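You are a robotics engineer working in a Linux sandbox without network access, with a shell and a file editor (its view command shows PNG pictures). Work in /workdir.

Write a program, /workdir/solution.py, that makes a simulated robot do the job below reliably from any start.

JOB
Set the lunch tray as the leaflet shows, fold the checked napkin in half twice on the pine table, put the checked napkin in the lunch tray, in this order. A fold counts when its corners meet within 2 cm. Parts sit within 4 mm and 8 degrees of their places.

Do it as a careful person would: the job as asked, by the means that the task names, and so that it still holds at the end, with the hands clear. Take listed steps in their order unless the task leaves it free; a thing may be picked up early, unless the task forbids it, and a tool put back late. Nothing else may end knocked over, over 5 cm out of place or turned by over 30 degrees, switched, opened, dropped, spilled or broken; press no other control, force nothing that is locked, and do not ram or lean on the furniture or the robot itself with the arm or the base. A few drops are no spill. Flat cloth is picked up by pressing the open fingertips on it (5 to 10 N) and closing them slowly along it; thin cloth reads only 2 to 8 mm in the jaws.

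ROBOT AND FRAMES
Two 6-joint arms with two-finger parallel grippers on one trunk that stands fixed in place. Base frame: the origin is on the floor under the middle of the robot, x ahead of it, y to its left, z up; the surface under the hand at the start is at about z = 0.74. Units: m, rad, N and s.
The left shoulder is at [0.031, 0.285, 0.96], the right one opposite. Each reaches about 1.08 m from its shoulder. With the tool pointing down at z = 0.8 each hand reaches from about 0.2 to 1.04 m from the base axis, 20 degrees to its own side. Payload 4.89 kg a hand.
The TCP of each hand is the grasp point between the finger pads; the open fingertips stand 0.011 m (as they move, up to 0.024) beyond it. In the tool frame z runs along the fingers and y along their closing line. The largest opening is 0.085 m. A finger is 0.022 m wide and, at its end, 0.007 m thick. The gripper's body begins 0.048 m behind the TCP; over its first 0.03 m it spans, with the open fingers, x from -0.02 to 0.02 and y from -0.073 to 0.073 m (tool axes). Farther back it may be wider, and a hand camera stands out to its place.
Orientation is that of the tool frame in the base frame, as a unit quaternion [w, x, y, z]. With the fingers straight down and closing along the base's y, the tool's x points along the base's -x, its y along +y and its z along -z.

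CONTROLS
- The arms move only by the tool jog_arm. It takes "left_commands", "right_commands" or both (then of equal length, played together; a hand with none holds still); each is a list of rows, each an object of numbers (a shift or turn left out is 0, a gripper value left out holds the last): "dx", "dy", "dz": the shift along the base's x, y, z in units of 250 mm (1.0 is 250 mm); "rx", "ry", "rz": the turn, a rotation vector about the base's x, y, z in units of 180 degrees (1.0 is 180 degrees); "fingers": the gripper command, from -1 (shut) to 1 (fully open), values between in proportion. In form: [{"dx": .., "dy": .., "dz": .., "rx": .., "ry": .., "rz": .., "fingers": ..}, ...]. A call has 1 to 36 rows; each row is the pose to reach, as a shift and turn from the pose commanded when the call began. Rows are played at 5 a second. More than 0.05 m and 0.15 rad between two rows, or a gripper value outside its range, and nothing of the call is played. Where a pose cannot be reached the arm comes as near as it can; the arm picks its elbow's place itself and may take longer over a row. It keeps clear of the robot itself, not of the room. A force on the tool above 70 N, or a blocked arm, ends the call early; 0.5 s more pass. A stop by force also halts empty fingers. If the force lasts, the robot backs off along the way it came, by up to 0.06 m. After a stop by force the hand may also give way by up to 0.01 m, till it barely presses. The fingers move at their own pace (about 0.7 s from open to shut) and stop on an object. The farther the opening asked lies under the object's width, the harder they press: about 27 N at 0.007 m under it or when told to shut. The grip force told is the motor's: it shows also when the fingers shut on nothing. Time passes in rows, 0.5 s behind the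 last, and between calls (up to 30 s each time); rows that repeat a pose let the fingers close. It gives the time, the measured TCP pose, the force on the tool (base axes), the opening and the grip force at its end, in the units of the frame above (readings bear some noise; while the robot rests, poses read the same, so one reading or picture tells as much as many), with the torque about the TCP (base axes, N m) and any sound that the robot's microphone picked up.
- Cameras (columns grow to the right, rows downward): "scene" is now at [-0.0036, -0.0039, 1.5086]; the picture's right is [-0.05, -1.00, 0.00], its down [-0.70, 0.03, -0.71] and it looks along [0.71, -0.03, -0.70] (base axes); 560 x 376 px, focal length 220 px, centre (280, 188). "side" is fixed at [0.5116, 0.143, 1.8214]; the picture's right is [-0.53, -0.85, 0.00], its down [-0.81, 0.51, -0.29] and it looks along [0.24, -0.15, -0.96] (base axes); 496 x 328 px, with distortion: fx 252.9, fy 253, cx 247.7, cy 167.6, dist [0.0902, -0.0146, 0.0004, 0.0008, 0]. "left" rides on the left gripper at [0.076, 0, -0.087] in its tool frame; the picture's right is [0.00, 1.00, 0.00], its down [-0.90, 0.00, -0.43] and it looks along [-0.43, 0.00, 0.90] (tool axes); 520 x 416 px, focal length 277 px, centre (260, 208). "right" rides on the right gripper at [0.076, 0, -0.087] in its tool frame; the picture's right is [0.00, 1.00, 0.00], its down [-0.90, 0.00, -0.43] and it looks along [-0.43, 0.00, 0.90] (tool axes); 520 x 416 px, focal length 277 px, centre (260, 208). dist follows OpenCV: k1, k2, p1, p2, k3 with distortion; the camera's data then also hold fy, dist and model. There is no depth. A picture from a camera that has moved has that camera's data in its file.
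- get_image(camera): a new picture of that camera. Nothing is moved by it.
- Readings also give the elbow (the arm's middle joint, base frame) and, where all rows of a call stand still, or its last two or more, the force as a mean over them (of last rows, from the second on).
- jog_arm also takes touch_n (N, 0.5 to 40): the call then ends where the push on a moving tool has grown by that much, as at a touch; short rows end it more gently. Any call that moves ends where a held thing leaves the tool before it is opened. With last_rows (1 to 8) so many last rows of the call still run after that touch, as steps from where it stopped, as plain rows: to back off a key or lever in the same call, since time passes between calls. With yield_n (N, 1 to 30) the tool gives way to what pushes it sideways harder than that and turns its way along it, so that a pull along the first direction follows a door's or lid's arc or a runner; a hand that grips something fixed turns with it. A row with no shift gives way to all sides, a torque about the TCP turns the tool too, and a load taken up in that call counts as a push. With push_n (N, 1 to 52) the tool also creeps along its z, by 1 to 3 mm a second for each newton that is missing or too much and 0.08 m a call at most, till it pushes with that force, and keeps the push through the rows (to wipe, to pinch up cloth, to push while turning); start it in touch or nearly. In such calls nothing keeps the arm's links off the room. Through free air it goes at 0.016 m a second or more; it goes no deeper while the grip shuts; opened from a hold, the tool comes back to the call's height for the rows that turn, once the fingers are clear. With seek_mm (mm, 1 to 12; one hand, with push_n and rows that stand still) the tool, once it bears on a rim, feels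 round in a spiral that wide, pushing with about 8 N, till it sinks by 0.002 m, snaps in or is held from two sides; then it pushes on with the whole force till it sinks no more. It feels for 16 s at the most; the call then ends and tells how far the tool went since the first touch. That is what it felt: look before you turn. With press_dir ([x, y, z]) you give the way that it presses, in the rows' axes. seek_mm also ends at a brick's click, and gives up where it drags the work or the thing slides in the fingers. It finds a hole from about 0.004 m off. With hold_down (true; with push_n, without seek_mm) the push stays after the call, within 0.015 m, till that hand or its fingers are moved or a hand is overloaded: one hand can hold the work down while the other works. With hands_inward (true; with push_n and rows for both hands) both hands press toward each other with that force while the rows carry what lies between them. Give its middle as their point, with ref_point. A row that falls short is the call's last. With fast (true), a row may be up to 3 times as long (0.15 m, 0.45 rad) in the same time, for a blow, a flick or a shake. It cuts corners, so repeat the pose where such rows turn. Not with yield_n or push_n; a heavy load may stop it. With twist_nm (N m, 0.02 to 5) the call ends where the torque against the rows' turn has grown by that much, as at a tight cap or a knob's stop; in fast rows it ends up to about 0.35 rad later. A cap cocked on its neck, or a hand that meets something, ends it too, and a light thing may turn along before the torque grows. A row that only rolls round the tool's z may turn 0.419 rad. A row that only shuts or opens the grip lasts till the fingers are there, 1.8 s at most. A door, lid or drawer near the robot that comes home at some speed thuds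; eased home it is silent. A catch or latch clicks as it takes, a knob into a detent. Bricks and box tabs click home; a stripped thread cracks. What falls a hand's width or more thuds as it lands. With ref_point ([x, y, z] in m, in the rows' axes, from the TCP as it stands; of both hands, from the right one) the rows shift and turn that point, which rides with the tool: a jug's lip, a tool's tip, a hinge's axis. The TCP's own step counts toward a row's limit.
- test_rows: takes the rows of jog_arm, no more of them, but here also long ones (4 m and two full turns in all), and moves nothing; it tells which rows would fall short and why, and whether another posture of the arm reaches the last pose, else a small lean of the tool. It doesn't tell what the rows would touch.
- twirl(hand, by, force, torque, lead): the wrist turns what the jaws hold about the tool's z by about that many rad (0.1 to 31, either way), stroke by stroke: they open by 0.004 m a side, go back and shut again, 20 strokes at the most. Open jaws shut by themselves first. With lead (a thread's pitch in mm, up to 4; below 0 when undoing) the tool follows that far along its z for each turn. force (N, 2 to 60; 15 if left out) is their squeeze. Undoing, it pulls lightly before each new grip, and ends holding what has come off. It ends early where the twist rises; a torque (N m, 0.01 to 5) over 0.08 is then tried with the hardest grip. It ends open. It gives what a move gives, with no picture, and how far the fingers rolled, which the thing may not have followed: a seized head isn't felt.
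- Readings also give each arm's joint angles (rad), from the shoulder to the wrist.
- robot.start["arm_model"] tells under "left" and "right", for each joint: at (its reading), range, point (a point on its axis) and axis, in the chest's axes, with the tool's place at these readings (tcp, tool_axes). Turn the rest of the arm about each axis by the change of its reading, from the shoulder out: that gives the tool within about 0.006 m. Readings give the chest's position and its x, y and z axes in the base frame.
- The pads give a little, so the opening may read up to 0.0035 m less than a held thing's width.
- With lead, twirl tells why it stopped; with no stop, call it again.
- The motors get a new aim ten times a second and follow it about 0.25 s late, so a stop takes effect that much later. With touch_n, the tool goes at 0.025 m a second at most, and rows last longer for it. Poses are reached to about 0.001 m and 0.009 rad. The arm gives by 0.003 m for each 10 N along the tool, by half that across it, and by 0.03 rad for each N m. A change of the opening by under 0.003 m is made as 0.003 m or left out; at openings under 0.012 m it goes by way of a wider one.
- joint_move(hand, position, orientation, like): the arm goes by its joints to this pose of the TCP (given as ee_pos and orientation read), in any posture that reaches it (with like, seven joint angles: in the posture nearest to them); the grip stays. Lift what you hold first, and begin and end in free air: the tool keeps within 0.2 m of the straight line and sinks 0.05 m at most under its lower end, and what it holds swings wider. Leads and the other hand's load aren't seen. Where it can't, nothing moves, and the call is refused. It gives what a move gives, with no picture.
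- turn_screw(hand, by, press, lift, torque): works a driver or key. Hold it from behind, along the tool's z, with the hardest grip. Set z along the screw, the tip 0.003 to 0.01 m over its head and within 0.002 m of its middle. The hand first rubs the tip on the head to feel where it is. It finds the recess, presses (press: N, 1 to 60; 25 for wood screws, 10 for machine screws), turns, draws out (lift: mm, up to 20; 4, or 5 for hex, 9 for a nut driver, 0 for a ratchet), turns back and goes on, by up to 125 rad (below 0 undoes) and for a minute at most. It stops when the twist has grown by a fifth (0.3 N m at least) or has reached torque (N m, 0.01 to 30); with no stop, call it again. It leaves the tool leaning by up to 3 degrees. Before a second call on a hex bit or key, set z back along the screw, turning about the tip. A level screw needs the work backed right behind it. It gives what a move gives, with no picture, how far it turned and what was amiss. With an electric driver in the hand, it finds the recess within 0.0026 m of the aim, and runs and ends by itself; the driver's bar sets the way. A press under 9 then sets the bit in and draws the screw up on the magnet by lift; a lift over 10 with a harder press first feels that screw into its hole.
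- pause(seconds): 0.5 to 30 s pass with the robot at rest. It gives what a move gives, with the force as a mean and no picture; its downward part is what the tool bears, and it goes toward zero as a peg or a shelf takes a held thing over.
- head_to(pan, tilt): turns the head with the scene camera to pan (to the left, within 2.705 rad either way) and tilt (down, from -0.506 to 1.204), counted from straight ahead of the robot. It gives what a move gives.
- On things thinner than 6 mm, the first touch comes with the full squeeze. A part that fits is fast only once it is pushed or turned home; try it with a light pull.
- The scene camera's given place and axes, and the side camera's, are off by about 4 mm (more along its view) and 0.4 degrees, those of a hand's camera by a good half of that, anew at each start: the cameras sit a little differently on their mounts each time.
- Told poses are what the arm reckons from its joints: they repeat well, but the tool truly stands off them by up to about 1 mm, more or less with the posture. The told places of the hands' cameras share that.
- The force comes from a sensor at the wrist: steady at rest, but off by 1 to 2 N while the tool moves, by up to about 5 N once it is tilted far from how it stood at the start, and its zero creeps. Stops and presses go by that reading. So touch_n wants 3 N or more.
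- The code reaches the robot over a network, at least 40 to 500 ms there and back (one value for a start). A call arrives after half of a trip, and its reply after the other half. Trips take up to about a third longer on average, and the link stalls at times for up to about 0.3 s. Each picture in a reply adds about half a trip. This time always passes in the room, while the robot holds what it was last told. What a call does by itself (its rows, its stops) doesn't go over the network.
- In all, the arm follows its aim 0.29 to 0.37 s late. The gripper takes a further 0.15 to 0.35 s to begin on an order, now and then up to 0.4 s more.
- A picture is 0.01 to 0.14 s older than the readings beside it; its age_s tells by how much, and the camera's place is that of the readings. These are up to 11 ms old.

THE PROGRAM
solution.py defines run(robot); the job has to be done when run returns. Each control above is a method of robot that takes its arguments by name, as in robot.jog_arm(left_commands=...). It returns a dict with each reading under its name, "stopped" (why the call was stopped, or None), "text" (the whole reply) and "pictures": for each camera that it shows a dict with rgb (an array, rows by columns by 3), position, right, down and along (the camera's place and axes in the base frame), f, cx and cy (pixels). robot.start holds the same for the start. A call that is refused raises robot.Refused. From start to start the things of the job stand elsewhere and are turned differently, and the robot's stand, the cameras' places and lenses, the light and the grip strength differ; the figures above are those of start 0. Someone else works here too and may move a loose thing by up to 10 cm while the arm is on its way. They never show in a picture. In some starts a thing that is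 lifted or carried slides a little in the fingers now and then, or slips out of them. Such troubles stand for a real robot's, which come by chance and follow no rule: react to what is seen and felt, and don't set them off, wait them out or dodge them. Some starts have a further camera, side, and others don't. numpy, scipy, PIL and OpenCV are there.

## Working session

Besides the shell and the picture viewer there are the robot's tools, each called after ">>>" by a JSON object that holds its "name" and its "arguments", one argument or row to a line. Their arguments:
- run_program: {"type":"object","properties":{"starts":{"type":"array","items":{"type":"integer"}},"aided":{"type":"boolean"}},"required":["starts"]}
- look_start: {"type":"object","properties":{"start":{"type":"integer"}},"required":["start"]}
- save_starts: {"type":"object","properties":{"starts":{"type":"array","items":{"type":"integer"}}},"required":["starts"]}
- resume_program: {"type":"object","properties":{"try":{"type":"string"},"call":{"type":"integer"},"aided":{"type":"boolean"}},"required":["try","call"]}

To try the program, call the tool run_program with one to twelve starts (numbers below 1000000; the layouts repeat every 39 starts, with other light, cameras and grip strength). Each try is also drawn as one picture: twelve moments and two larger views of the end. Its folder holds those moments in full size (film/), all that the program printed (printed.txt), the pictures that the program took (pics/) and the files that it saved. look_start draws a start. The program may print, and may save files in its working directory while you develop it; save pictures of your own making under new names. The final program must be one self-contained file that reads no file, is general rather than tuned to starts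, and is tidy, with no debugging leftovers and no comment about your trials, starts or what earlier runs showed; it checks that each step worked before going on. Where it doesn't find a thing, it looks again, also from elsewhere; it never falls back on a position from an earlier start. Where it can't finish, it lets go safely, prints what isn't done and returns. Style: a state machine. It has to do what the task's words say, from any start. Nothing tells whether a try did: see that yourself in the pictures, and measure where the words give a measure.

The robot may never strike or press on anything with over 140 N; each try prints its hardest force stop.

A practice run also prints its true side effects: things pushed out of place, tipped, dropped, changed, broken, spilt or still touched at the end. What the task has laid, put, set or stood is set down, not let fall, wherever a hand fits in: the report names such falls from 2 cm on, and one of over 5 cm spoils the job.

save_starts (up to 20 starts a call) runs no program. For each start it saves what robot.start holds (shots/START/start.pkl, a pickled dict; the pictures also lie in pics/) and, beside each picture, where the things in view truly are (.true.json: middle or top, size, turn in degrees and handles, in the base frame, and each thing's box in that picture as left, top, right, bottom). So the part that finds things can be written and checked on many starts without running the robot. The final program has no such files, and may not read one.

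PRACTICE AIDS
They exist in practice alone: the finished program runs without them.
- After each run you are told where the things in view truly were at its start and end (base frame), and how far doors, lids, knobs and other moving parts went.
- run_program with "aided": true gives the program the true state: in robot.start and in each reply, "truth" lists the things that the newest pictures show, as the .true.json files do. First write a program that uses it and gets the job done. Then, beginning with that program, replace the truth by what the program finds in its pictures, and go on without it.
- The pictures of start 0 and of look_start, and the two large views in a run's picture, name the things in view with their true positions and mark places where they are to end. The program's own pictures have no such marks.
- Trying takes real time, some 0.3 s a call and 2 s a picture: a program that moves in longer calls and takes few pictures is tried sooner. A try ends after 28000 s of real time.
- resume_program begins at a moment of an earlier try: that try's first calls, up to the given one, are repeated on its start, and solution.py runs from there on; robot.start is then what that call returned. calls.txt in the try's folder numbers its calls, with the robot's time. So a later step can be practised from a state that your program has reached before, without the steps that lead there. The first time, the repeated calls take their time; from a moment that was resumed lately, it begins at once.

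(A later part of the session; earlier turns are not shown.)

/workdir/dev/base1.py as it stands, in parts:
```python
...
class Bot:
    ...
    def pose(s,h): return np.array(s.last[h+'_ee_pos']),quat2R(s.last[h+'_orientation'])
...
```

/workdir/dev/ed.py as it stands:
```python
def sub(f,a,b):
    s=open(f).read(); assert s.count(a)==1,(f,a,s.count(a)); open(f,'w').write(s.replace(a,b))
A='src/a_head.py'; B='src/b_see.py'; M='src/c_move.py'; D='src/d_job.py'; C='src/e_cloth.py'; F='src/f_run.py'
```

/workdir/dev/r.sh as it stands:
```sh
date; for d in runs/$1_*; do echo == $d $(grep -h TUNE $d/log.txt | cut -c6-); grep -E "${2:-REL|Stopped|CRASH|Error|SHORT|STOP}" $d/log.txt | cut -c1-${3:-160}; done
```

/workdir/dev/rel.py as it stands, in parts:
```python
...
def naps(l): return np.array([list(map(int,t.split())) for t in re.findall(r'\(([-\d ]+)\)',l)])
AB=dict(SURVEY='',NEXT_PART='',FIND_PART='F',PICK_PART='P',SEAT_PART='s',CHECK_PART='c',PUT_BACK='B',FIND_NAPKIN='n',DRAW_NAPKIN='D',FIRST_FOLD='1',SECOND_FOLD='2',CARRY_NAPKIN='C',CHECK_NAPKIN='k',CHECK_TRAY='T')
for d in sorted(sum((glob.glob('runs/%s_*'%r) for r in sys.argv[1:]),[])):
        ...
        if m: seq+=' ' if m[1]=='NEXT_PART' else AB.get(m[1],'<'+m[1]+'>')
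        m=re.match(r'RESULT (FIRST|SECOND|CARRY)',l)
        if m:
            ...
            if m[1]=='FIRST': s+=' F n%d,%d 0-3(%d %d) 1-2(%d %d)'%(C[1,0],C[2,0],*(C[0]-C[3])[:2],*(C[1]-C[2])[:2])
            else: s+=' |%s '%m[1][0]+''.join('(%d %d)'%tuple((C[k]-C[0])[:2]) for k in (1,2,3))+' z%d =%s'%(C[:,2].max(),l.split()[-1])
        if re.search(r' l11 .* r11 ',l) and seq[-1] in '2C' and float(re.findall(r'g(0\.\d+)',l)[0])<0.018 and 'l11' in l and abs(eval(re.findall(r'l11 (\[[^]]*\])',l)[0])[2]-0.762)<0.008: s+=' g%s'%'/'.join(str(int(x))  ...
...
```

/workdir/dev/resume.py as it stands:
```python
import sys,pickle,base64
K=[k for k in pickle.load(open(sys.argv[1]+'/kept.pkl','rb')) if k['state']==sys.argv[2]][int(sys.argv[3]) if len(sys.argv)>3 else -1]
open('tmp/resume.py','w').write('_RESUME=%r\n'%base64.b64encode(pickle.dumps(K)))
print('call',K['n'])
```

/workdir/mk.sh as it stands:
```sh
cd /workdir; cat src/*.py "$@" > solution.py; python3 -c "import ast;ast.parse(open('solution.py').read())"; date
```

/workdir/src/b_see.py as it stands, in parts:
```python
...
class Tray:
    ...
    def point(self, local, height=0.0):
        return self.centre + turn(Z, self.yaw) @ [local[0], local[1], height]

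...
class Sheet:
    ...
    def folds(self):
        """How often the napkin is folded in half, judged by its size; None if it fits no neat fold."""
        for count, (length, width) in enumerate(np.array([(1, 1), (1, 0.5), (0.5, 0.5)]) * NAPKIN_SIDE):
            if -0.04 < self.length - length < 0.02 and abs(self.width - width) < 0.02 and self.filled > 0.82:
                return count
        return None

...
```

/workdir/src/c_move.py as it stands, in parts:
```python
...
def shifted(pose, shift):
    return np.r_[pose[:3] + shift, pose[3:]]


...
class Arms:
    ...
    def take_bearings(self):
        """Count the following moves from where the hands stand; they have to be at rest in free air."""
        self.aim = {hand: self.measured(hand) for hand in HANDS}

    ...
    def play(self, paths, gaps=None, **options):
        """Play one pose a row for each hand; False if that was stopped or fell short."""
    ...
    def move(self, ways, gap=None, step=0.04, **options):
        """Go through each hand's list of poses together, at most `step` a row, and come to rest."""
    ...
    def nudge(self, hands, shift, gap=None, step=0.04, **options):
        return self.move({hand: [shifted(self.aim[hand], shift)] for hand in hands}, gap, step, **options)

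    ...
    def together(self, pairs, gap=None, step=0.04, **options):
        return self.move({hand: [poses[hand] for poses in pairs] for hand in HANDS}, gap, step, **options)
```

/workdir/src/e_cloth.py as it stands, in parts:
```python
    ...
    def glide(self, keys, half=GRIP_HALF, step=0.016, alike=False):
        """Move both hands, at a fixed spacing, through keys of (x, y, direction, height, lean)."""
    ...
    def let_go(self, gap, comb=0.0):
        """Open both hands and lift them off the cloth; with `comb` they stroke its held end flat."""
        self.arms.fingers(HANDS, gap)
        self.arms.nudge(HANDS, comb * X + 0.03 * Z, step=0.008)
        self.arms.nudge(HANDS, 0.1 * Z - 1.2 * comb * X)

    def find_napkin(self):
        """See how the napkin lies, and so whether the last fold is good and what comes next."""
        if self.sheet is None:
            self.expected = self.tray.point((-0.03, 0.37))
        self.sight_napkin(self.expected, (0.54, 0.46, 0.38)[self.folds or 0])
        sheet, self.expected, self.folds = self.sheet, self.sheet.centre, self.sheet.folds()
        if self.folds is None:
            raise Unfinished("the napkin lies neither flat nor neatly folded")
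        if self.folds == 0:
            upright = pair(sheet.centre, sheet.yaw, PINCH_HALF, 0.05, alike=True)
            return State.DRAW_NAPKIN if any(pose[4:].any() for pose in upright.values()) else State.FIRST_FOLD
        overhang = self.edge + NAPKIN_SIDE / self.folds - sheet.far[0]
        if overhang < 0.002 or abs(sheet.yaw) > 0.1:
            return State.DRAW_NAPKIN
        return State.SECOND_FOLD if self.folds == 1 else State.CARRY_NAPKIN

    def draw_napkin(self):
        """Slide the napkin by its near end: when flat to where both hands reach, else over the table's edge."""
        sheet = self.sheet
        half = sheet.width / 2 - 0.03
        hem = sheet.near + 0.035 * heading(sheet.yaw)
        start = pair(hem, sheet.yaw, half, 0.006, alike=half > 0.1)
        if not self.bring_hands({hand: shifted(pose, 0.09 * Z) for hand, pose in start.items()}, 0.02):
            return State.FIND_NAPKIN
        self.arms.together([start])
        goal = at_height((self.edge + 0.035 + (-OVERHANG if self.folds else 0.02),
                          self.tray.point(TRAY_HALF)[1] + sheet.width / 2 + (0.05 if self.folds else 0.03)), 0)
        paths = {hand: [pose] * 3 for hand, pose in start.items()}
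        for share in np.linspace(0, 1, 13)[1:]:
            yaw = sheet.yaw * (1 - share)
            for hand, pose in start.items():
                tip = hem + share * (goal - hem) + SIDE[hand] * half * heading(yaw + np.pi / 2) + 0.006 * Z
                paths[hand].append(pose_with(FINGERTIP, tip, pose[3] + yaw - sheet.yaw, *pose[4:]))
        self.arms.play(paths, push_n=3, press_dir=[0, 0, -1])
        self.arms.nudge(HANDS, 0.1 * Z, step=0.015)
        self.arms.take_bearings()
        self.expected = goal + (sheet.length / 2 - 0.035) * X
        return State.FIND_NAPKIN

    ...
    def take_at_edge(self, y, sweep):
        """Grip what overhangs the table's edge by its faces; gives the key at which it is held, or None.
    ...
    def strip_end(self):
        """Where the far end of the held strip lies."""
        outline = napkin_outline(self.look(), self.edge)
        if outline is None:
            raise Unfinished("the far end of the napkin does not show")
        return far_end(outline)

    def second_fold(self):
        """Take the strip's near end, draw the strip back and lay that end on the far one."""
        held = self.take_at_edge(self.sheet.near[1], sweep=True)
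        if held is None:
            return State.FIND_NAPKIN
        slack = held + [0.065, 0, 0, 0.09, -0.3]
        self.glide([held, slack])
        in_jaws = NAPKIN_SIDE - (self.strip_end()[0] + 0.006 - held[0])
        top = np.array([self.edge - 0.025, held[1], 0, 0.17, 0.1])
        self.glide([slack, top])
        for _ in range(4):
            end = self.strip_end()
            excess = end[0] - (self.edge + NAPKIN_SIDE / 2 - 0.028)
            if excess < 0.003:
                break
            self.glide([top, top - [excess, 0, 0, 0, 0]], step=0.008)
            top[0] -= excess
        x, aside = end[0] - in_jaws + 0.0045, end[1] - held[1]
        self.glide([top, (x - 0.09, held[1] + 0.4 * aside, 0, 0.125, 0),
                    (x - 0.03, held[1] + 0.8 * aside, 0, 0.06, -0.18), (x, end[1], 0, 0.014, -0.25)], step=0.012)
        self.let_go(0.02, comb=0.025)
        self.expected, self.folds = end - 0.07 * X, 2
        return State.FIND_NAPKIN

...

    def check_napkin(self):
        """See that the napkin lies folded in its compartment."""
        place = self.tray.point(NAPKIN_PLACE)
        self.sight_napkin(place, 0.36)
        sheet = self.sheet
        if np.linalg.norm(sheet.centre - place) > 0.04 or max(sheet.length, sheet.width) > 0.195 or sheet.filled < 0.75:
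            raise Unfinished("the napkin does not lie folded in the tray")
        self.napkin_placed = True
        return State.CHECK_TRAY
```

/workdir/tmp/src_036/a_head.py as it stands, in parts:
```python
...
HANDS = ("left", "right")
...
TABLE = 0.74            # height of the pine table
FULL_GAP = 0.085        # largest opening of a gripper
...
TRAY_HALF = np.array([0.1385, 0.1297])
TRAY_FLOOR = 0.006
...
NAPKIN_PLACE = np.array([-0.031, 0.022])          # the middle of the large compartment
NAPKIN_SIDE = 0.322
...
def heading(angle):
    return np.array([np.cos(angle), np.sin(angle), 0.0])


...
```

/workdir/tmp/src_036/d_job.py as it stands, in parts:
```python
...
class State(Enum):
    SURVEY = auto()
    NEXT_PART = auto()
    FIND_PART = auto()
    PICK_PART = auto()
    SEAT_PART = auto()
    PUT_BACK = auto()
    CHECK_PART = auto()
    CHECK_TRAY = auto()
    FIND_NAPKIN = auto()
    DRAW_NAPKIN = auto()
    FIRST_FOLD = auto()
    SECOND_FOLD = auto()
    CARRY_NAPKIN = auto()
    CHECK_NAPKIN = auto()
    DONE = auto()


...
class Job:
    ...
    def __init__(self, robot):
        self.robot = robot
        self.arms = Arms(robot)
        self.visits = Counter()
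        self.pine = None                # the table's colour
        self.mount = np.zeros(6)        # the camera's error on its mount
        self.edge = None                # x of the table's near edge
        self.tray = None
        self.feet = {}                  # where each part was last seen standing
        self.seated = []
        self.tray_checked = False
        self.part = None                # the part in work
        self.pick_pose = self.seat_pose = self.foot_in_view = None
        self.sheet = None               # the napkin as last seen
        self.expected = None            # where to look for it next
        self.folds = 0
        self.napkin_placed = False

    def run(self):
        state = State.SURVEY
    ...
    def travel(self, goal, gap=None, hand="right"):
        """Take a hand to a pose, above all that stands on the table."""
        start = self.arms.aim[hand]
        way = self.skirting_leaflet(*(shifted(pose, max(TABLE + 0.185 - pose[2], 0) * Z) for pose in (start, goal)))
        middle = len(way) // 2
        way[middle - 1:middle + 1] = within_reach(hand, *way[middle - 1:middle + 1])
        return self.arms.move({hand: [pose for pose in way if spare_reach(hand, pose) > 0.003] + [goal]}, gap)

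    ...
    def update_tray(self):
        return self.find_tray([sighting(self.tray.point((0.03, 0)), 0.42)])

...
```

```bash
cd /workdir && python3 - <<'E'
import sys; sys.path.insert(0,'dev')
from ed import *
sub(D,"    CARRY_NAPKIN = auto()\n","    TURN_NAPKIN = auto()\n    CARRY_NAPKIN = auto()\n")
sub(D,"        self.napkin_placed = False\n\n","        self.napkin_turned = self.napkin_placed = False\n\n")
sub(C,"""        overhang = self.edge + NAPKIN_SIDE / self.folds - sheet.far[0]
        if overhang < 0.002 or abs(sheet.yaw) > 0.1:
            return State.DRAW_NAPKIN
        return State.SECOND_FOLD if self.folds == 1 else State.CARRY_NAPKIN
""","""        overhang = self.edge + NAPKIN_SIDE / self.folds - sheet.far[0]
        if self.folds == 1:
            return State.SECOND_FOLD if overhang > 0.002 and abs(sheet.yaw) < 0.1 else State.DRAW_NAPKIN
        ready = self.napkin_turned and overhang > 0.01 and abs(sheet.yaw) < 0.1
        return State.CARRY_NAPKIN if ready else State.TURN_NAPKIN

    def slide(self, paths):
        \"\"\"Press the open fingertips on the cloth, take it along these paths and lift off.\"\"\"
        self.arms.move({hand: path[:1] for hand, path in paths.items()})
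        self.arms.play({hand: path[:1] * 3 + path for hand, path in paths.items()},
                       push_n=3.5, press_dir=[0, 0, -1])
        self.arms.nudge(paths, 0.1 * Z, step=0.015)
        self.arms.take_bearings()
""")
sub(C,"""        self.arms.together([start])
        goal""","""        goal""")
sub(C,"""        paths = {hand: [pose] * 3 for hand, pose in start.items()}
        for share in np.linspace(0, 1, 13)[1:]:""","""        paths = {hand: [] for hand in HANDS}
        for share in np.linspace(0, 1, 13):""")
sub(C,"""        self.arms.play(paths, push_n=3, press_dir=[0, 0, -1])
        self.arms.nudge(HANDS, 0.1 * Z, step=0.015)
        self.arms.take_bearings()
        self.expected""","""        self.slide(paths)
        self.expected""")
s=open(C).read()
a=s.index("        top = np.array([self.edge - 0.025"); b=s.index("    def check_napkin")
s=s[:a]+'''        top = np.array([self.edge - 0.015, held[1], 0, 0.167, 0.1])
        self.glide([slack, top])
        end = self.strip_end()
        x, aside = end[0] - in_jaws + 0.001, end[1] - held[1]
        self.glide([top, (x - 0.09, held[1] + 0.4 * aside, 0, 0.122, 0),
                    (x - 0.03, held[1] + 0.8 * aside, 0, 0.057, -0.18), (x, end[1], 0, 0.011, -0.25)], step=0.012)
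        self.let_go(0.02, comb=0.025)
        self.expected, self.folds = end - 0.08 * X, 2
        return State.FIND_NAPKIN

    def turn_napkin(self):
        """Slide the folded napkin round on the table till its open end overhangs the edge.

        Its four corners can then be carried in one grip, and so stay together.
        """
        sheet, half = self.sheet, NAPKIN_SIDE / 4
        self.update_tray()
        along = half * heading(sheet.yaw)
        middle = sheet.far - along if self.napkin_turned else sheet.near + along
        yaw = 0.75 * np.pi if self.napkin_turned else 1.75 * np.pi
        y = self.tray.point(TRAY_HALF)[1] + 0.14
        start, clear, turned, goal = (np.array([*point[:2], TABLE + 0.02, angle, 0, 0]) for point, angle in (
            (middle, yaw + sheet.yaw), ((self.edge + 0.125, y), yaw + sheet.yaw),
            ((self.edge + 0.125, y), 0.75 * np.pi), ((self.edge + half - 0.02, y), 0.75 * np.pi)))
        self.travel(shifted(start, 0.09 * Z), FULL_GAP, "left")
        self.slide({"left": [*np.linspace(start, clear, 4), *np.linspace(clear, turned, 25)[1:],
                             *np.linspace(turned, goal, 5)[1:], goal]})
        self.expected, self.napkin_turned = goal[:3], True
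        return State.FIND_NAPKIN

    def carry_napkin(self):
        """Take the folded napkin by its open end and lay it in the compartment, spine first."""
        self.update_tray()
        held = self.take_at_edge(self.sheet.near[1], sweep=False)
        if held is None:
            return State.FIND_NAPKIN
        hang = self.sheet.far[0] - held[0] + TRAY_FLOOR
        laying = [(*self.tray.point(NAPKIN_PLACE + (beyond, 0))[:2], self.tray.yaw, height, 0.5)
                  for beyond, height in ((0.075, 0.19), (0.075, hang - 0.01), (0.05, hang - 0.03), (-0.05, 0.018))]
        self.glide([held, (held[0] + 0.06, held[1], 0, 0.19, 0.3), laying[0]])
        self.glide(laying)
        self.let_go(0.02, comb=-0.018)
        return State.CHECK_NAPKIN

'''+s[b:]
open(C,'w').write(s)
sub('dev/rel.py',"CHECK_TRAY='T')","CHECK_TRAY='T',TURN_NAPKIN='U')")
sub('dev/rel.py',"RESULT (FIRST|SECOND|CARRY)","RESULT (FIRST|SECOND|TURN|CARRY)")
sub('dev/rel.py',"else: s+=' |%s '%m[1][0]+","else: s+=' |%s x%d '%(m[1][0],C[0,0])+")
E
echo "Job.check_tray=lambda self: State.DONE" >> dev/clothonly.py; cat dev/clothonly.py
sh mk.sh dev/wrap.py dev/clothonly.py tmp/resume.py
```

```text
def _skip(self):
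    self.part=None; return State.FIND_NAPKIN
Job.next_part=_skip
Job.locate_parts=lambda self,views,parts: []
Job.check_tray=lambda self: State.DONE
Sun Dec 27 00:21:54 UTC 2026
```

>>> {"name": "resume_program", "arguments": {
  "try": "runs/037_start9",
  "call": 28,
  "aided": true
}}

```text
start 9: the program ran to its end; ended at 191 s after 36 calls; force stops 0; side effects: none; picture: runs/040_start9/film.png
truly, at the start (base frame, m): olive jar middle [0.665, -0.434, 0.766], turned 159.0 degrees; tiramisu jar middle [0.646, -0.243, 0.771], turned -2.0 degrees; small glass middle [0.723, -0.342, 0.777], turned 23.0 degrees; lemonade bottle middle [0.862, -0.354, 0.809], turned -94.0 degrees; salt cellar middle [0.936, -0.471, 0.768], turned -146.0 degrees; pepper pot middle [0.649, -0.147, 0.768], turned -162.0 degrees; checked napkin middle [0.773, 0.223, 0.74], its own corners [[0.61, 0.392, 0.741], [0.605, 0.07, 0.741], [0.928, 0.059, 0.741], [0.932, 0.382, 0.741]], 100% lying open; pine table top [0.942, 0.08, 0.74], turned -90.0 degrees; lunch tray top [0.813, -0.123, 0.746], turned -90.0 degrees; lunch tray middle [0.844, -0.145, 0.754], turned -90.0 degrees
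truly, at the end (base frame, m): olive jar middle [0.665, -0.434, 0.766], turned 159.0 degrees; tiramisu jar middle [0.646, -0.243, 0.771], turned -2.0 degrees; small glass middle [0.723, -0.342, 0.777], turned 23.0 degrees; lemonade bottle middle [0.862, -0.354, 0.809], turned -94.0 degrees; salt cellar middle [0.936, -0.471, 0.768], turned -146.0 degrees; pepper pot middle [0.649, -0.147, 0.768], turned -162.0 degrees; checked napkin middle [0.619, 0.135, 0.739], its own corners [[0.561, 0.064, 0.69], [0.557, 0.068, 0.702], [0.557, 0.063, 0.714], [0.565, 0.07, 0.697]], 24% lying open; pine table top [0.942, 0.08, 0.74], turned -90.0 degrees; lunch tray top [0.813, -0.123, 0.746], turned -90.0 degrees; lunch tray middle [0.844, -0.145, 0.754], turned -90.0 degrees
```

```bash
cd /workdir && sh dev/r.sh 040 "nap |RESULT|STATE|Stopped|CRASH|Error|SHORT|STOP|sheet|push_n| l11" 200
```

```text
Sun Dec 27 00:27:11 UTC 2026
== runs/040_start9 {}
STATE SURVEY 
STATE SECOND_FOLD 
      nap (320 167 2) (-4 171 2) (-13 169 -3) (310 161 1) spread 333
  #33 t100 l11 [0.5692, 0.1476, 0.7604] F[-0.9, 0.1, 1.1] g0.0041 r11 [0.5691, 0.0346, 0.7611] F[0.5, 0.7, 2.2] g0.0032  
      nap (305 173 2) (-10 170 16) (-13 167 19) (296 167 1) spread 319
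      nap (305 173 2) (60 170 109) (58 168 112) (296 167 1) spread 270
      nap (178 176 2) (-16 170 186) (-18 168 190) (170 170 1) spread 272
      nap (179 176 2) (157 173 28) (157 171 34) (170 170 1) spread 39
      nap (179 176 3) (166 172 26) (167 169 29) (170 170 1) spread 29
      nap (179 176 2) (177 174 3) (178 172 3) (170 170 1) spread 11
RESULT SECOND_FOLD (179 176 2) (177 174 3) (178 172 3) (170 170 1) spread 11
STATE FIND_NAPKIN 
    sheet Sheet([[597, 179], [606, 15], [769, 14], [759, 176]] L0.1622 W0.1633 yaw-0.009 fill0.90) 2
RESULT FIND_NAPKIN (179 176 2) (177 174 3) (178 172 3) (170 170 1) spread 11
STATE TURN_NAPKIN 
  #49 t150 l36 [0.6438, 0.124, 0.7534] F[0.3, -0.4, 3.0] g0.0853 {'push_n': 3.5, 'press_dir': [0, 0, -1]} 
      nap (-3 53 2) (-1 56 3) (-3 57 3) (6 59 1) spread 11
RESULT TURN_NAPKIN (-3 53 2) (-1 56 3) (-3 57 3) (6 59 1) spread 11
STATE FIND_NAPKIN 
    sheet Sheet([[584, 217], [584, 54], [740, 58], [729, 220]] L0.1510 W0.1630 yaw0.026 fill0.93) 2
RESULT FIND_NAPKIN (-3 53 2) (-1 56 3) (-3 57 3) (6 59 1) spread 11
STATE TURN_NAPKIN 
  #58 t178 l36 [0.6428, 0.1242, 0.7533] F[0.5, -0.2, 3.2] g0.0853 {'push_n': 3.5, 'press_dir': [0, 0, -1]} 
      nap (-33 63 -39) (-39 68 -24) (-35 63 -12) (-27 69 -37) spread 27
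      nap (-21 64 -50) (-25 68 -38) (-25 63 -26) (-17 70 -43) spread 24
RESULT TURN_NAPKIN (-21 64 -50) (-25 68 -38) (-25 63 -26) (-17 70 -43) spread 24
STATE FIND_NAPKIN 
    sheet Sheet([[584, 220], [584, 59], [691, 46], [695, 207]] L0.1099 W0.1612 yaw-0.116 fill0.89) None
Stopped: the napkin lies neither flat nor neatly folded.  Not done: stand the olive jar in its pocket; stand the tiramisu jar in its pocket; stand the small glass in its pocket; stand the lemonade bot
```

```bash
cd /workdir && python3 - <<'E'
import sys; sys.path.insert(0,'dev')
from ed import *
sub(C,"""        self.arms.move({hand: path[:1] for hand, path in paths.items()})
        self.arms.play({hand: path[:1] * 3 + path for hand, path in paths.items()},
                       push_n=3.5, press_dir=[0, 0, -1])
""","""        pressing = {"push_n": 3.5, "press_dir": [0, 0, -1]}
        self.arms.move({hand: path[:1] for hand, path in paths.items()})
        self.arms.play({hand: path[:1] * 8 for hand, path in paths.items()}, **pressing)
        self.arms.play({hand: [np.r_[pose[:2], self.arms.aim[hand][2], pose[3:]] for pose in path + path[-1:]]
                        for hand, path in paths.items()}, **pressing)
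""")
sub(C,"""        if self.folds == 1:
            return State.SECOND_FOLD if overhang > 0.002 and abs(sheet.yaw) < 0.1 else State.DRAW_NAPKIN
        ready = self.napkin_turned and overhang > 0.01 and abs(sheet.yaw) < 0.1
        return State.CARRY_NAPKIN if ready else State.TURN_NAPKIN
""","""        ready = (0.002, 0.011)[self.folds - 1] < overhang < 0.035 and abs(sheet.yaw) < 0.1
        if self.folds == 1:
            return State.SECOND_FOLD if ready else State.DRAW_NAPKIN
        return State.CARRY_NAPKIN if ready and self.napkin_turned else State.TURN_NAPKIN
""")
s=open(C).read()
a=s.index("        along = half * heading(sheet.yaw)"); b=s.index("    def carry_napkin")
s=s[:a]+'''        y = self.tray.point(TRAY_HALF)[1] + 0.14

        def pressing(point, yaw):
            return np.array([*point[:2], TABLE + 0.019, 0.75 * np.pi + yaw, 0, 0])

        if self.napkin_turned:
            path = [pressing(sheet.far - half * heading(sheet.yaw), sheet.yaw)]
        else:
            start = pressing(sheet.near + half * heading(sheet.yaw), sheet.yaw + np.pi)
            clear = pressing((self.edge + 0.125, y), sheet.yaw + np.pi)
            path = [*np.linspace(start, clear, 5), *np.linspace(clear, pressing(clear, 0), 25)[1:]]
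        goal = pressing((self.edge + half - 0.02, y), 0)
        path += list(np.linspace(path[-1], goal, 7)[1:])
        self.travel(shifted(path[0], 0.09 * Z), FULL_GAP, "left")
        self.slide({"left": path})
        self.expected, self.napkin_turned = goal[:3], True
        return State.FIND_NAPKIN

'''+s[b:]
open(C,'w').write(s)
sub(B,"if -0.04 < self.length - length < 0.02","if -0.07 < self.length - length < 0.02")
E
sh mk.sh dev/wrap.py dev/clothonly.py
```

```text
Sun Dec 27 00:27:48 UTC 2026
```

>>> {"name": "run_program", "arguments": {
  "starts": [16,12,17,1,26,0],
  "aided": true
}}

```text
start 16: the program ran to its end; ended at 240 s after 84 calls; force stops 0; side effects: none; picture: runs/041_start16/film.png
truly, at the start (base frame, m): olive jar middle [0.69, -0.35, 0.766], turned 99.0 degrees; tiramisu jar middle [0.698, -0.135, 0.771], turned -131.0 degrees; small glass middle [0.937, -0.471, 0.777], turned -117.0 degrees; lemonade bottle middle [0.952, -0.383, 0.809], turned -106.0 degrees; salt cellar middle [0.674, -0.265, 0.768], turned -32.0 degrees; pepper pot middle [0.771, -0.473, 0.768], turned -137.0 degrees; checked napkin middle [0.867, 0.175, 0.74], its own corners [[0.702, 0.342, 0.741], [0.701, 0.02, 0.741], [1.024, 0.013, 0.741], [1.024, 0.336, 0.741]], 100% lying open; pine table top [0.992, 0.03, 0.74], turned -90.0 degrees; lunch tray top [0.863, -0.173, 0.746], turned -90.0 degrees; lunch tray middle [0.894, -0.195, 0.754], turned -90.0 degrees
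truly, at the end (base frame, m): olive jar middle [0.69, -0.35, 0.766], turned 99.0 degrees; tiramisu jar middle [0.696, -0.135, 0.771], turned -130.0 degrees; small glass middle [0.937, -0.471, 0.777], turned -117.0 degrees; lemonade bottle middle [0.952, -0.383, 0.809], turned -106.0 degrees; salt cellar middle [0.674, -0.265, 0.768], turned -32.0 degrees; pepper pot middle [0.771, -0.473, 0.768], turned -137.0 degrees; checked napkin middle [0.864, -0.172, 0.749], its own corners [[0.784, -0.253, 0.747], [0.788, -0.25, 0.748], [0.789, -0.247, 0.749], [0.795, -0.25, 0.747]], 27% lying open; pine table top [0.992, 0.03, 0.74], turned -90.0 degrees; lunch tray top [0.863, -0.173, 0.746], turned -90.0 degrees; lunch tray middle [0.894, -0.195, 0.754], turned -90.0 degrees

start 12: the program ran to its end; ended at 250 s after 84 calls; force stops 0; side effects: none; picture: runs/041_start12/film.png
truly, at the start (base frame, m): olive jar middle [0.698, -0.07, 0.766], turned -90.0 degrees; tiramisu jar middle [0.706, -0.006, 0.771], turned -104.0 degrees; small glass middle [0.761, -0.367, 0.777], turned 0.0 degrees; lemonade bottle middle [0.853, -0.308, 0.809], turned 100.0 degrees; salt cellar middle [0.931, -0.274, 0.768], turned -76.0 degrees; pepper pot middle [0.695, -0.166, 0.768], turned 124.0 degrees; checked napkin middle [0.874, 0.277, 0.74], its own corners [[0.759, 0.484, 0.741], [0.673, 0.172, 0.741], [0.982, 0.079, 0.741], [1.069, 0.391, 0.741]], 100% lying open; pine table top [0.992, 0.13, 0.74], turned -90.0 degrees; lunch tray top [0.863, -0.073, 0.746], turned -90.0 degrees
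truly, at the end (base frame, m): olive jar middle [0.698, -0.07, 0.766], turned -90.0 degrees; tiramisu jar middle [0.701, -0.006, 0.771], turned -104.0 degrees; small glass middle [0.761, -0.367, 0.777], turned 0.0 degrees; lemonade bottle middle [0.853, -0.308, 0.809], turned 100.0 degrees; salt cellar middle [0.931, -0.274, 0.768], turned -76.0 degrees; pepper pot middle [0.695, -0.166, 0.768], turned 124.0 degrees; checked napkin middle [0.863, -0.072, 0.749], its own corners [[0.784, -0.157, 0.748], [0.785, -0.152, 0.749], [0.788, -0.15, 0.75], [0.794, -0.149, 0.747]], 27% lying open; pine table top [0.992, 0.13, 0.74], turned -90.0 degrees; lunch tray top [0.863, -0.073, 0.746], turned -90.0 degrees; lunch tray middle [0.894, -0.095, 0.754], turned -90.0 degrees

start 17: the program ran to its end; ended at 217 s after 72 calls; force stops 0; side effects: none; picture: runs/041_start17/film.png
truly, at the start (base frame, m): olive jar middle [0.569, -0.483, 0.766], turned -28.0 degrees; tiramisu jar middle [0.547, -0.122, 0.771], turned -64.0 degrees; small glass middle [0.558, -0.406, 0.777], turned -90.0 degrees; lemonade bottle middle [0.823, -0.479, 0.809], turned 50.0 degrees; salt cellar middle [0.523, -0.271, 0.768], turned -81.0 degrees; pepper pot middle [0.655, -0.425, 0.768], turned 121.0 degrees; checked napkin middle [0.742, 0.099, 0.74], its own corners [[0.543, 0.225, 0.741], [0.615, -0.09, 0.741], [0.931, -0.024, 0.741], [0.858, 0.291, 0.741]], 100% lying open; pine table top [0.842, -0.02, 0.74], turned -90.0 degrees; lunch tray top [0.713, -0.223, 0.746], turned -90.0 degrees; lunch tray middle [0.744, -0.245, 0.754], turned -90.0 degrees
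truly, at the end (base frame, m): olive jar middle [0.569, -0.483, 0.766], turned -28.0 degrees; tiramisu jar middle [0.547, -0.122, 0.771], turned -64.0 degrees; small glass middle [0.558, -0.406, 0.777], turned -90.0 degrees; lemonade bottle middle [0.823, -0.479, 0.809], turned 50.0 degrees; salt cellar middle [0.523, -0.271, 0.768], turned -81.0 degrees; pepper pot middle [0.655, -0.425, 0.768], turned 121.0 degrees; checked napkin middle [0.719, -0.213, 0.752], its own corners [[0.643, -0.303, 0.747], [0.643, -0.302, 0.748], [0.646, -0.301, 0.749], [0.74, -0.167, 0.746]], 27% lying open; pine table top [0.842, -0.02, 0.74], turned -90.0 degrees; lunch tray top [0.713, -0.223, 0.746], turned -90.0 degrees; lunch tray middle [0.744, -0.245, 0.754], turned -90.0 degrees

start 1: the program ran to its end; ended at 216 s after 74 calls; force stops 0; side effects: none; picture: runs/041_start1/film.png
truly, at the start (base frame, m): olive jar middle [0.554, -0.02, 0.766], turned -29.0 degrees; tiramisu jar middle [0.531, 0.063, 0.771], turned 170.0 degrees; small glass middle [0.855, -0.295, 0.777], turned 55.0 degrees; lemonade bottle middle [0.617, -0.249, 0.809], turned 132.0 degrees; salt cellar middle [0.57, -0.083, 0.768], turned 156.0 degrees; pepper pot middle [0.534, -0.156, 0.768], turned 136.0 degrees; checked napkin middle [0.714, 0.37, 0.74], its own corners [[0.578, 0.563, 0.741], [0.525, 0.244, 0.741], [0.843, 0.185, 0.741], [0.895, 0.504, 0.741]], 100% lying open; pine table top [0.842, 0.18, 0.74], turned -90.0 degrees; lunch tray top [0.713, -0.023, 0.746], turned -90.0 degrees; lunch tray middle [0.744, -0.045, 0.754], turned -90.0 degrees
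truly, at the end (base frame, m): olive jar middle [0.554, -0.02, 0.766], turned -29.0 degrees; tiramisu jar middle [0.532, 0.058, 0.771], turned 172.0 degrees; small glass middle [0.855, -0.295, 0.777], turned 55.0 degrees; lemonade bottle middle [0.617, -0.249, 0.809], turned 132.0 degrees; salt cellar middle [0.569, -0.083, 0.768], turned 156.0 degrees; pepper pot middle [0.534, -0.156, 0.768], turned 136.0 degrees; checked napkin middle [0.716, -0.023, 0.749], its own corners [[0.635, -0.105, 0.748], [0.637, -0.102, 0.749], [0.639, -0.101, 0.75], [0.645, -0.098, 0.747]], 27% lying open; pine table top [0.842, 0.18, 0.74], turned -90.0 degrees; lunch tray top [0.713, -0.023, 0.746], turned -90.0 degrees; lunch tray middle [0.744, -0.045, 0.754], turned -90.0 degrees; leaflet middle [1.001, 0.078, 0.873], turned -92.0 degrees

start 26: the program ran to its end; ended at 234 s after 72 calls; force stops 0; side effects: none; picture: runs/041_start26/film.png
truly, at the start (base frame, m): olive jar middle [0.638, -0.202, 0.766], turned 24.0 degrees; tiramisu jar middle [0.688, -0.379, 0.771], turned 71.0 degrees; small glass middle [0.737, -0.522, 0.777], turned 144.0 degrees; lemonade bottle middle [0.991, -0.396, 0.809], turned 11.0 degrees; salt cellar middle [0.668, -0.488, 0.768], turned -6.0 degrees; pepper pot middle [0.865, -0.37, 0.768], turned 49.0 degrees; checked napkin middle [0.815, 0.164, 0.74], its own corners [[0.669, 0.35, 0.741], [0.633, 0.029, 0.741], [0.953, -0.014, 0.741], [0.989, 0.307, 0.741]], 100% lying open; pine table top [0.942, 0.03, 0.74], turned -90.0 degrees; lunch tray top [0.813, -0.173, 0.746], turned -90.0 degrees; lunch tray middle [0.844, -0.195, 0.754], turned -90.0 degrees
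truly, at the end (base frame, m): olive jar middle [0.638, -0.202, 0.766], turned 24.0 degrees; tiramisu jar middle [0.688, -0.379, 0.771], turned 71.0 degrees; small glass middle [0.737, -0.522, 0.777], turned 144.0 degrees; lemonade bottle middle [0.991, -0.396, 0.809], turned 11.0 degrees; salt cellar middle [0.668, -0.488, 0.768], turned -6.0 degrees; pepper pot middle [0.865, -0.37, 0.768], turned 49.0 degrees; checked napkin middle [0.817, -0.171, 0.749], its own corners [[0.74, -0.256, 0.748], [0.737, -0.251, 0.748], [0.74, -0.25, 0.749], [0.75, -0.246, 0.747]], 27% lying open; pine table top [0.942, 0.03, 0.74], turned -90.0 degrees; lunch tray top [0.813, -0.173, 0.746], turned -90.0 degrees; lunch tray middle [0.844, -0.195, 0.754], turned -90.0 degrees

start 0: the program ran to its end; ended at 213 s after 73 calls; force stops 0; side effects: none; picture: runs/041_start0/film.png
truly, at the start (base frame, m): olive jar middle [0.708, -0.302, 0.766], turned -108.0 degrees; tiramisu jar middle [0.801, -0.424, 0.771], turned -95.0 degrees; small glass middle [0.858, -0.503, 0.777], turned -84.0 degrees; lemonade bottle middle [0.932, -0.455, 0.809], turned 72.0 degrees; salt cellar middle [0.689, -0.113, 0.768], turned 22.0 degrees; pepper pot middle [0.69, -0.42, 0.768], turned -117.0 degrees; checked napkin middle [0.838, 0.133, 0.74], its own corners [[0.683, 0.311, 0.741], [0.663, -0.012, 0.741], [0.985, -0.039, 0.741], [1.005, 0.284, 0.741]], 100% lying open; pine table top [0.992, -0.02, 0.74], turned -90.0 degrees; lunch tray top [0.863, -0.223, 0.746], turned -90.0 degrees; lunch tray middle [0.894, -0.245, 0.754], turned -90.0 degrees
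truly, at the end (base frame, m): olive jar middle [0.708, -0.302, 0.766], turned -108.0 degrees; tiramisu jar middle [0.801, -0.424, 0.771], turned -95.0 degrees; small glass middle [0.858, -0.503, 0.777], turned -84.0 degrees; lemonade bottle middle [0.932, -0.455, 0.809], turned 72.0 degrees; salt cellar middle [0.689, -0.113, 0.768], turned 22.0 degrees; pepper pot middle [0.69, -0.42, 0.768], turned -117.0 degrees; checked napkin middle [0.869, -0.214, 0.752], its own corners [[0.794, -0.304, 0.747], [0.793, -0.3, 0.748], [0.794, -0.297, 0.749], [0.894, -0.166, 0.747]], 27% lying open; pine table top [0.992, -0.02, 0.74], turned -90.0 degrees; lunch tray top [0.863, -0.223, 0.746], turned -90.0 degrees; lunch tray middle [0.894, -0.245, 0.754], turned -90.0 degrees
```

```bash
cd /workdir; python3 dev/rel.py 041; grep -h SHORT runs/041*/log.txt | cut -c1-500
```

```text
041_0  n1n2nUnCk
     F n-7,-18 0-3(12 2) 1-2(11 6) g36/28 |S x175 (0 -4)(0 -8)(-10 -4) z3 =11 |T x-13 (-1 4)(-2 9)(10 4) z3 =13 g36/36 |C x162 (-1 4)(0 7)(100 138) z9 =170
041_1  n1n2nUnCk
     F n-6,-13 0-3(10 5) 1-2(7 3) g40/36 |S x186 (0 -4)(0 -5)(-7 -9) z4 =11 |T x-15 (1 3)(1 5)(8 6) z4 =10 g40/36 |C x153 (2 3)(4 4)(10 7) z10 =12
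041_12  nDn1n2nUnCk
     F n-6,-16 0-3(11 5) 1-2(10 4) g34/30 |S x180 (1 -4)(0 -8)(-9 -7) z3 =11 |T x-17 (-1 4)(-1 8)(9 7) z3 =11 g34/30 |C x152 (1 5)(4 7)(10 8) z10 =13
041_16  nDn1n2nUnCk
     F n-4,-15 0-3(11 2) 1-2(11 4) g32/28 |S x182 (-1 -4)(-1 -7)(-10 -4) z3 =11 |T x-15 (1 4)(1 7)(10 3) z3 =10 g36/28 |C x152 (4 3)(5 6)(11 3) z9 =11
041_17  n1n2nUnCk
     F n-5,-14 0-3(11 7) 1-2(9 3) g19/31 |S x178 (1 -3)(1 -5)(-9 -7) z3 =11 |T x-9 (-1 2)(-2 5)(8 7) z3 =11 g36/36 |C x161 (0 1)(3 2)(97 136) z9 =167
041_26  n1n2nUnCk
     F n-8,-17 0-3(12 7) 1-2(9 3) g35/29 |S x179 (5 -6)(5 -8)(-9 -10) z3 =15 |T x-14 (-5 6)(-6 8)(8 9) z2 =14 g40/35 |C x158 (-3 5)(0 6)(10 10) z9 =14
   SHORT ('left', array([-0.0498,  0.0005,  0.0194, -0.0008,  0.0018,  0.0028])) ('right', array([-0.05  , -0.0002, -0.0002, -0.0018,  0.0008, -0.0002])) ["left hand out of reach, approached as far as the arm can: row 9 (row 9: the arm would meet the robot's body; short by 0.02 m and 0.0 rad)"]
```

```bash
cd /workdir && for d in runs/041_*; do grep -A12 "STATE TURN" $d/log.txt | grep -E "push_n" | tail -1 | cut -c1-60; grep -A22 "STATE TURN" $d/log.txt | grep -E "RESULT TURN|sheet" | cut -c1-150; grep near_edge $d/log.txt; grep -B2 "STATE TURN" $d/log.txt | cut -c1-120 | head -2; done; grep -l SHORT runs/041*/log.txt
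```

```text
  #50 t144 l36 [0.6911, 0.025, 0.753] F[1.7, 0.1, 3.0] g0.08
RESULT TURN_NAPKIN (-13 -57 2) (-14 -53 2) (-15 -48 3) (-3 -53 1) spread 13
    sheet Sheet([[634, 107], [633, -54], [781, -53], [769, 111]] L0.1415 W0.1624 yaw0.020 fill0.93) 2
    near_edge 0.6310
    sheet Sheet([[646, 231], [654, 67], [813, 65], [806, 228]] L0.1595 W0.1638 yaw-0.019 fill0.91) 2
RESULT FIND_NAPKIN (175 227 2) (175 223 2) (175 219 3) (165 223 1) spread 11
  #51 t147 l36 [0.544, 0.2241, 0.7531] F[1.1, 0.1, 3.1] g0.0
RESULT TURN_NAPKIN (-15 142 2) (-14 145 3) (-14 147 4) (-7 148 1) spread 10
    sheet Sheet([[485, 306], [485, 145], [630, 146], [626, 307]] L0.1429 W0.1610 yaw0.009 fill0.95) 2
    near_edge 0.4830
    sheet Sheet([[510, 243], [550, 87], [710, 122], [667, 278]] L0.1624 W0.1614 yaw0.218 fill0.89) 2
RESULT FIND_NAPKIN (186 278 2) (186 274 3) (186 273 4) (179 269 1) spread 11
  #62 t183 l36 [0.6925, 0.1738, 0.7531] F[2.1, 0.3, 3.7] g0.
RESULT TURN_NAPKIN (-17 91 2) (-18 95 2) (-18 99 3) (-8 98 1) spread 11
    sheet Sheet([[635, 255], [634, 92], [777, 94], [772, 256]] L0.1403 W0.1626 yaw0.013 fill0.95) 2
    near_edge 0.6320
    sheet Sheet([[650, 241], [658, 80], [824, 81], [811, 245]] L0.1638 W0.1628 yaw0.019 fill0.90) 2
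RESULT FIND_NAPKIN (180 245 2) (181 241 2) (180 237 3) (171 238 1) spread 11
  #62 t174 l36 [0.6926, 0.074, 0.7535] F[1.3, 0.1, 3.7] g0.0
RESULT TURN_NAPKIN (-15 -8 1) (-14 -4 2) (-14 -1 3) (-5 -5 1) spread 10
    sheet Sheet([[635, 153], [634, -7], [779, -6], [770, 155]] L0.1403 W0.1606 yaw0.009 fill0.94) 2
    near_edge 0.6320
    sheet Sheet([[651, 246], [659, 82], [816, 80], [812, 241]] L0.1589 W0.1623 yaw-0.020 fill0.91) 2
RESULT FIND_NAPKIN (182 242 1) (181 238 2) (181 235 3) (172 238 1) spread 11
  #50 t148 l36 [0.5444, 0.0257, 0.753] F[1.4, 0.4, 3.9] g0.0
RESULT TURN_NAPKIN (-9 -55 2) (-10 -53 2) (-11 -50 3) (-1 -48 1) spread 11
    sheet Sheet([[485, 108], [485, -54], [634, -51], [625, 111]] L0.1444 W0.1617 yaw0.019 fill0.94) 2
    near_edge 0.4830
    sheet Sheet([[500, 85], [505, -78], [665, -83], [661, 78]] L0.1606 W0.1617 yaw-0.040 fill0.89) 2
RESULT FIND_NAPKIN (178 78 2) (179 75 2) (179 73 3) (169 71 1) spread 11
  #50 t159 l36 [0.6425, 0.076, 0.753] F[1.7, 0.0, 2.9] g0.08
RESULT TURN_NAPKIN (-14 -7 2) (-19 -1 1) (-20 1 2) (-6 2 1) spread 14
    sheet Sheet([[584, 161], [584, -4], [729, 0], [722, 164]] L0.1416 W0.1645 yaw0.025 fill0.94) 2
    near_edge 0.5820
    sheet Sheet([[601, 149], [609, -15], [776, -12], [763, 151]] L0.1646 W0.1633 yaw0.015 fill0.90) 2
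RESULT FIND_NAPKIN (179 151 2) (184 145 2) (184 143 3) (170 141 1) spread 15
runs/041_start1/log.txt
```

```bash
cd /workdir && grep -B4 -A28 "STATE SECOND" runs/041_start1/log.txt | cut -c1-200
```

```text
  #28 t77 r22 [0.5878, 0.1383, 1.0946] F[-0.2, 1.1, -0.4] g0.0853  
  #29 picture right
    sheet Sheet([[485, 273], [485, 114], [780, 114], [800, 263]] L0.3047 W0.1540 yaw-0.017 fill0.92) 1
RESULT FIND_NAPKIN (318 263 2) (-6 273 2) (-13 270 -4) (308 258 1) spread 331
STATE SECOND_FOLD 
  #30 t86 r35 [0.4786, 0.1171, 0.8832] F[-0.1, 0.8, 0.1] g0.0601  
  #31 picture right
    still_there True
  #32 t90 l17 [0.4792, 0.2708, 0.8828] F[-1.2, 0.7, -0.3] g0.0605  
  #33 t94 l13 [0.4908, 0.2509, 0.753] F[-1.5, 1.5, -0.4] g0.0605 r13 [0.49, 0.1364, 0.7529] F[-0.9, 2.3, -0.2] g0.0601  
  #34 t97 l11 [0.4691, 0.2506, 0.7598] F[-4.0, 1.1, -1.5] g0.0040 r11 [0.4693, 0.1369, 0.7601] F[-0.3, 2.3, 0.8] g0.0036  
      nap (304 270 2) (-10 271 17) (-14 268 19) (296 264 1) spread 318
  #35 t100 l9 [0.541, 0.2506, 0.8533] F[-0.8, 1.1, -0.5] g0.0025 r9 [0.5404, 0.137, 0.8535] F[-1.0, 1.6, -0.6] g0.0025  
      nap (304 270 2) (61 271 110) (58 268 113) (296 264 1) spread 270
  #36 picture right
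    far_end [0.781 0.192 0.74 ]
  #37 t103 l9 [0.4661, 0.2512, 0.9305] F[0.1, 0.1, -0.8] g0.0025 r9 [0.4653, 0.1365, 0.9312] F[0.1, 0.1, -0.5] g0.0025  
      nap (178 277 2) (-15 271 186) (-16 269 191) (170 271 1) spread 271
  #38 picture right
    far_end [0.654  0.1975 0.74  ]
  #39 t108 l22 [0.641, 0.2547, 0.7742] F[-0.5, -0.7, 0.1] g0.0025 r22 [0.6407, 0.1405, 0.7746] F[0.2, 0.0, 1.5] g0.0025  
      nap (179 278 2) (158 275 29) (159 272 35) (170 271 1) spread 39
  #40 t110 l3 [0.641, 0.2547, 0.7743] F[-0.5, -0.7, 0.2] g0.0205 r3 [0.6406, 0.1407, 0.7746] F[-0.1, -0.3, 0.5] g0.0205  
      nap (178 279 2) (167 274 26) (167 273 27) (170 272 1) spread 28
  #41 t113 l6 [0.6663, 0.2549, 0.8042] F[-0.2, -0.8, 0.0] g0.0205 r6 [0.666, 0.1409, 0.8041] F[-0.4, -0.5, -0.6] g0.0205  
      nap (186 278 2) (186 274 3) (186 272 4) (179 269 1) spread 11
  #42 t114 l4 [0.6362, 0.2546, 0.9043] F[0.1, -0.3, -0.2] g0.0205 r4 [0.6359, 0.1407, 0.9047] F[0.4, 0.0, -1.0] g0.0205  
RESULT SECOND_FOLD (186 278 2) (186 274 3) (186 273 4) (179 269 1) spread 11
STATE FIND_NAPKIN 
  #43 t118 l16 [0.4501, 0.5201, 1.0802] F[-0.5, 0.0, -0.2] g0.0853  
  #44 t126 r33 [0.523, 0.1308, 1.0132] F[0.0, 0.2, 0.1] g0.0850  
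  #45 picture right
    sheet Sheet([[510, 243], [550, 87], [710, 122], [667, 278]] L0.1624 W0.1614 yaw0.218 fill0.89) 2
```

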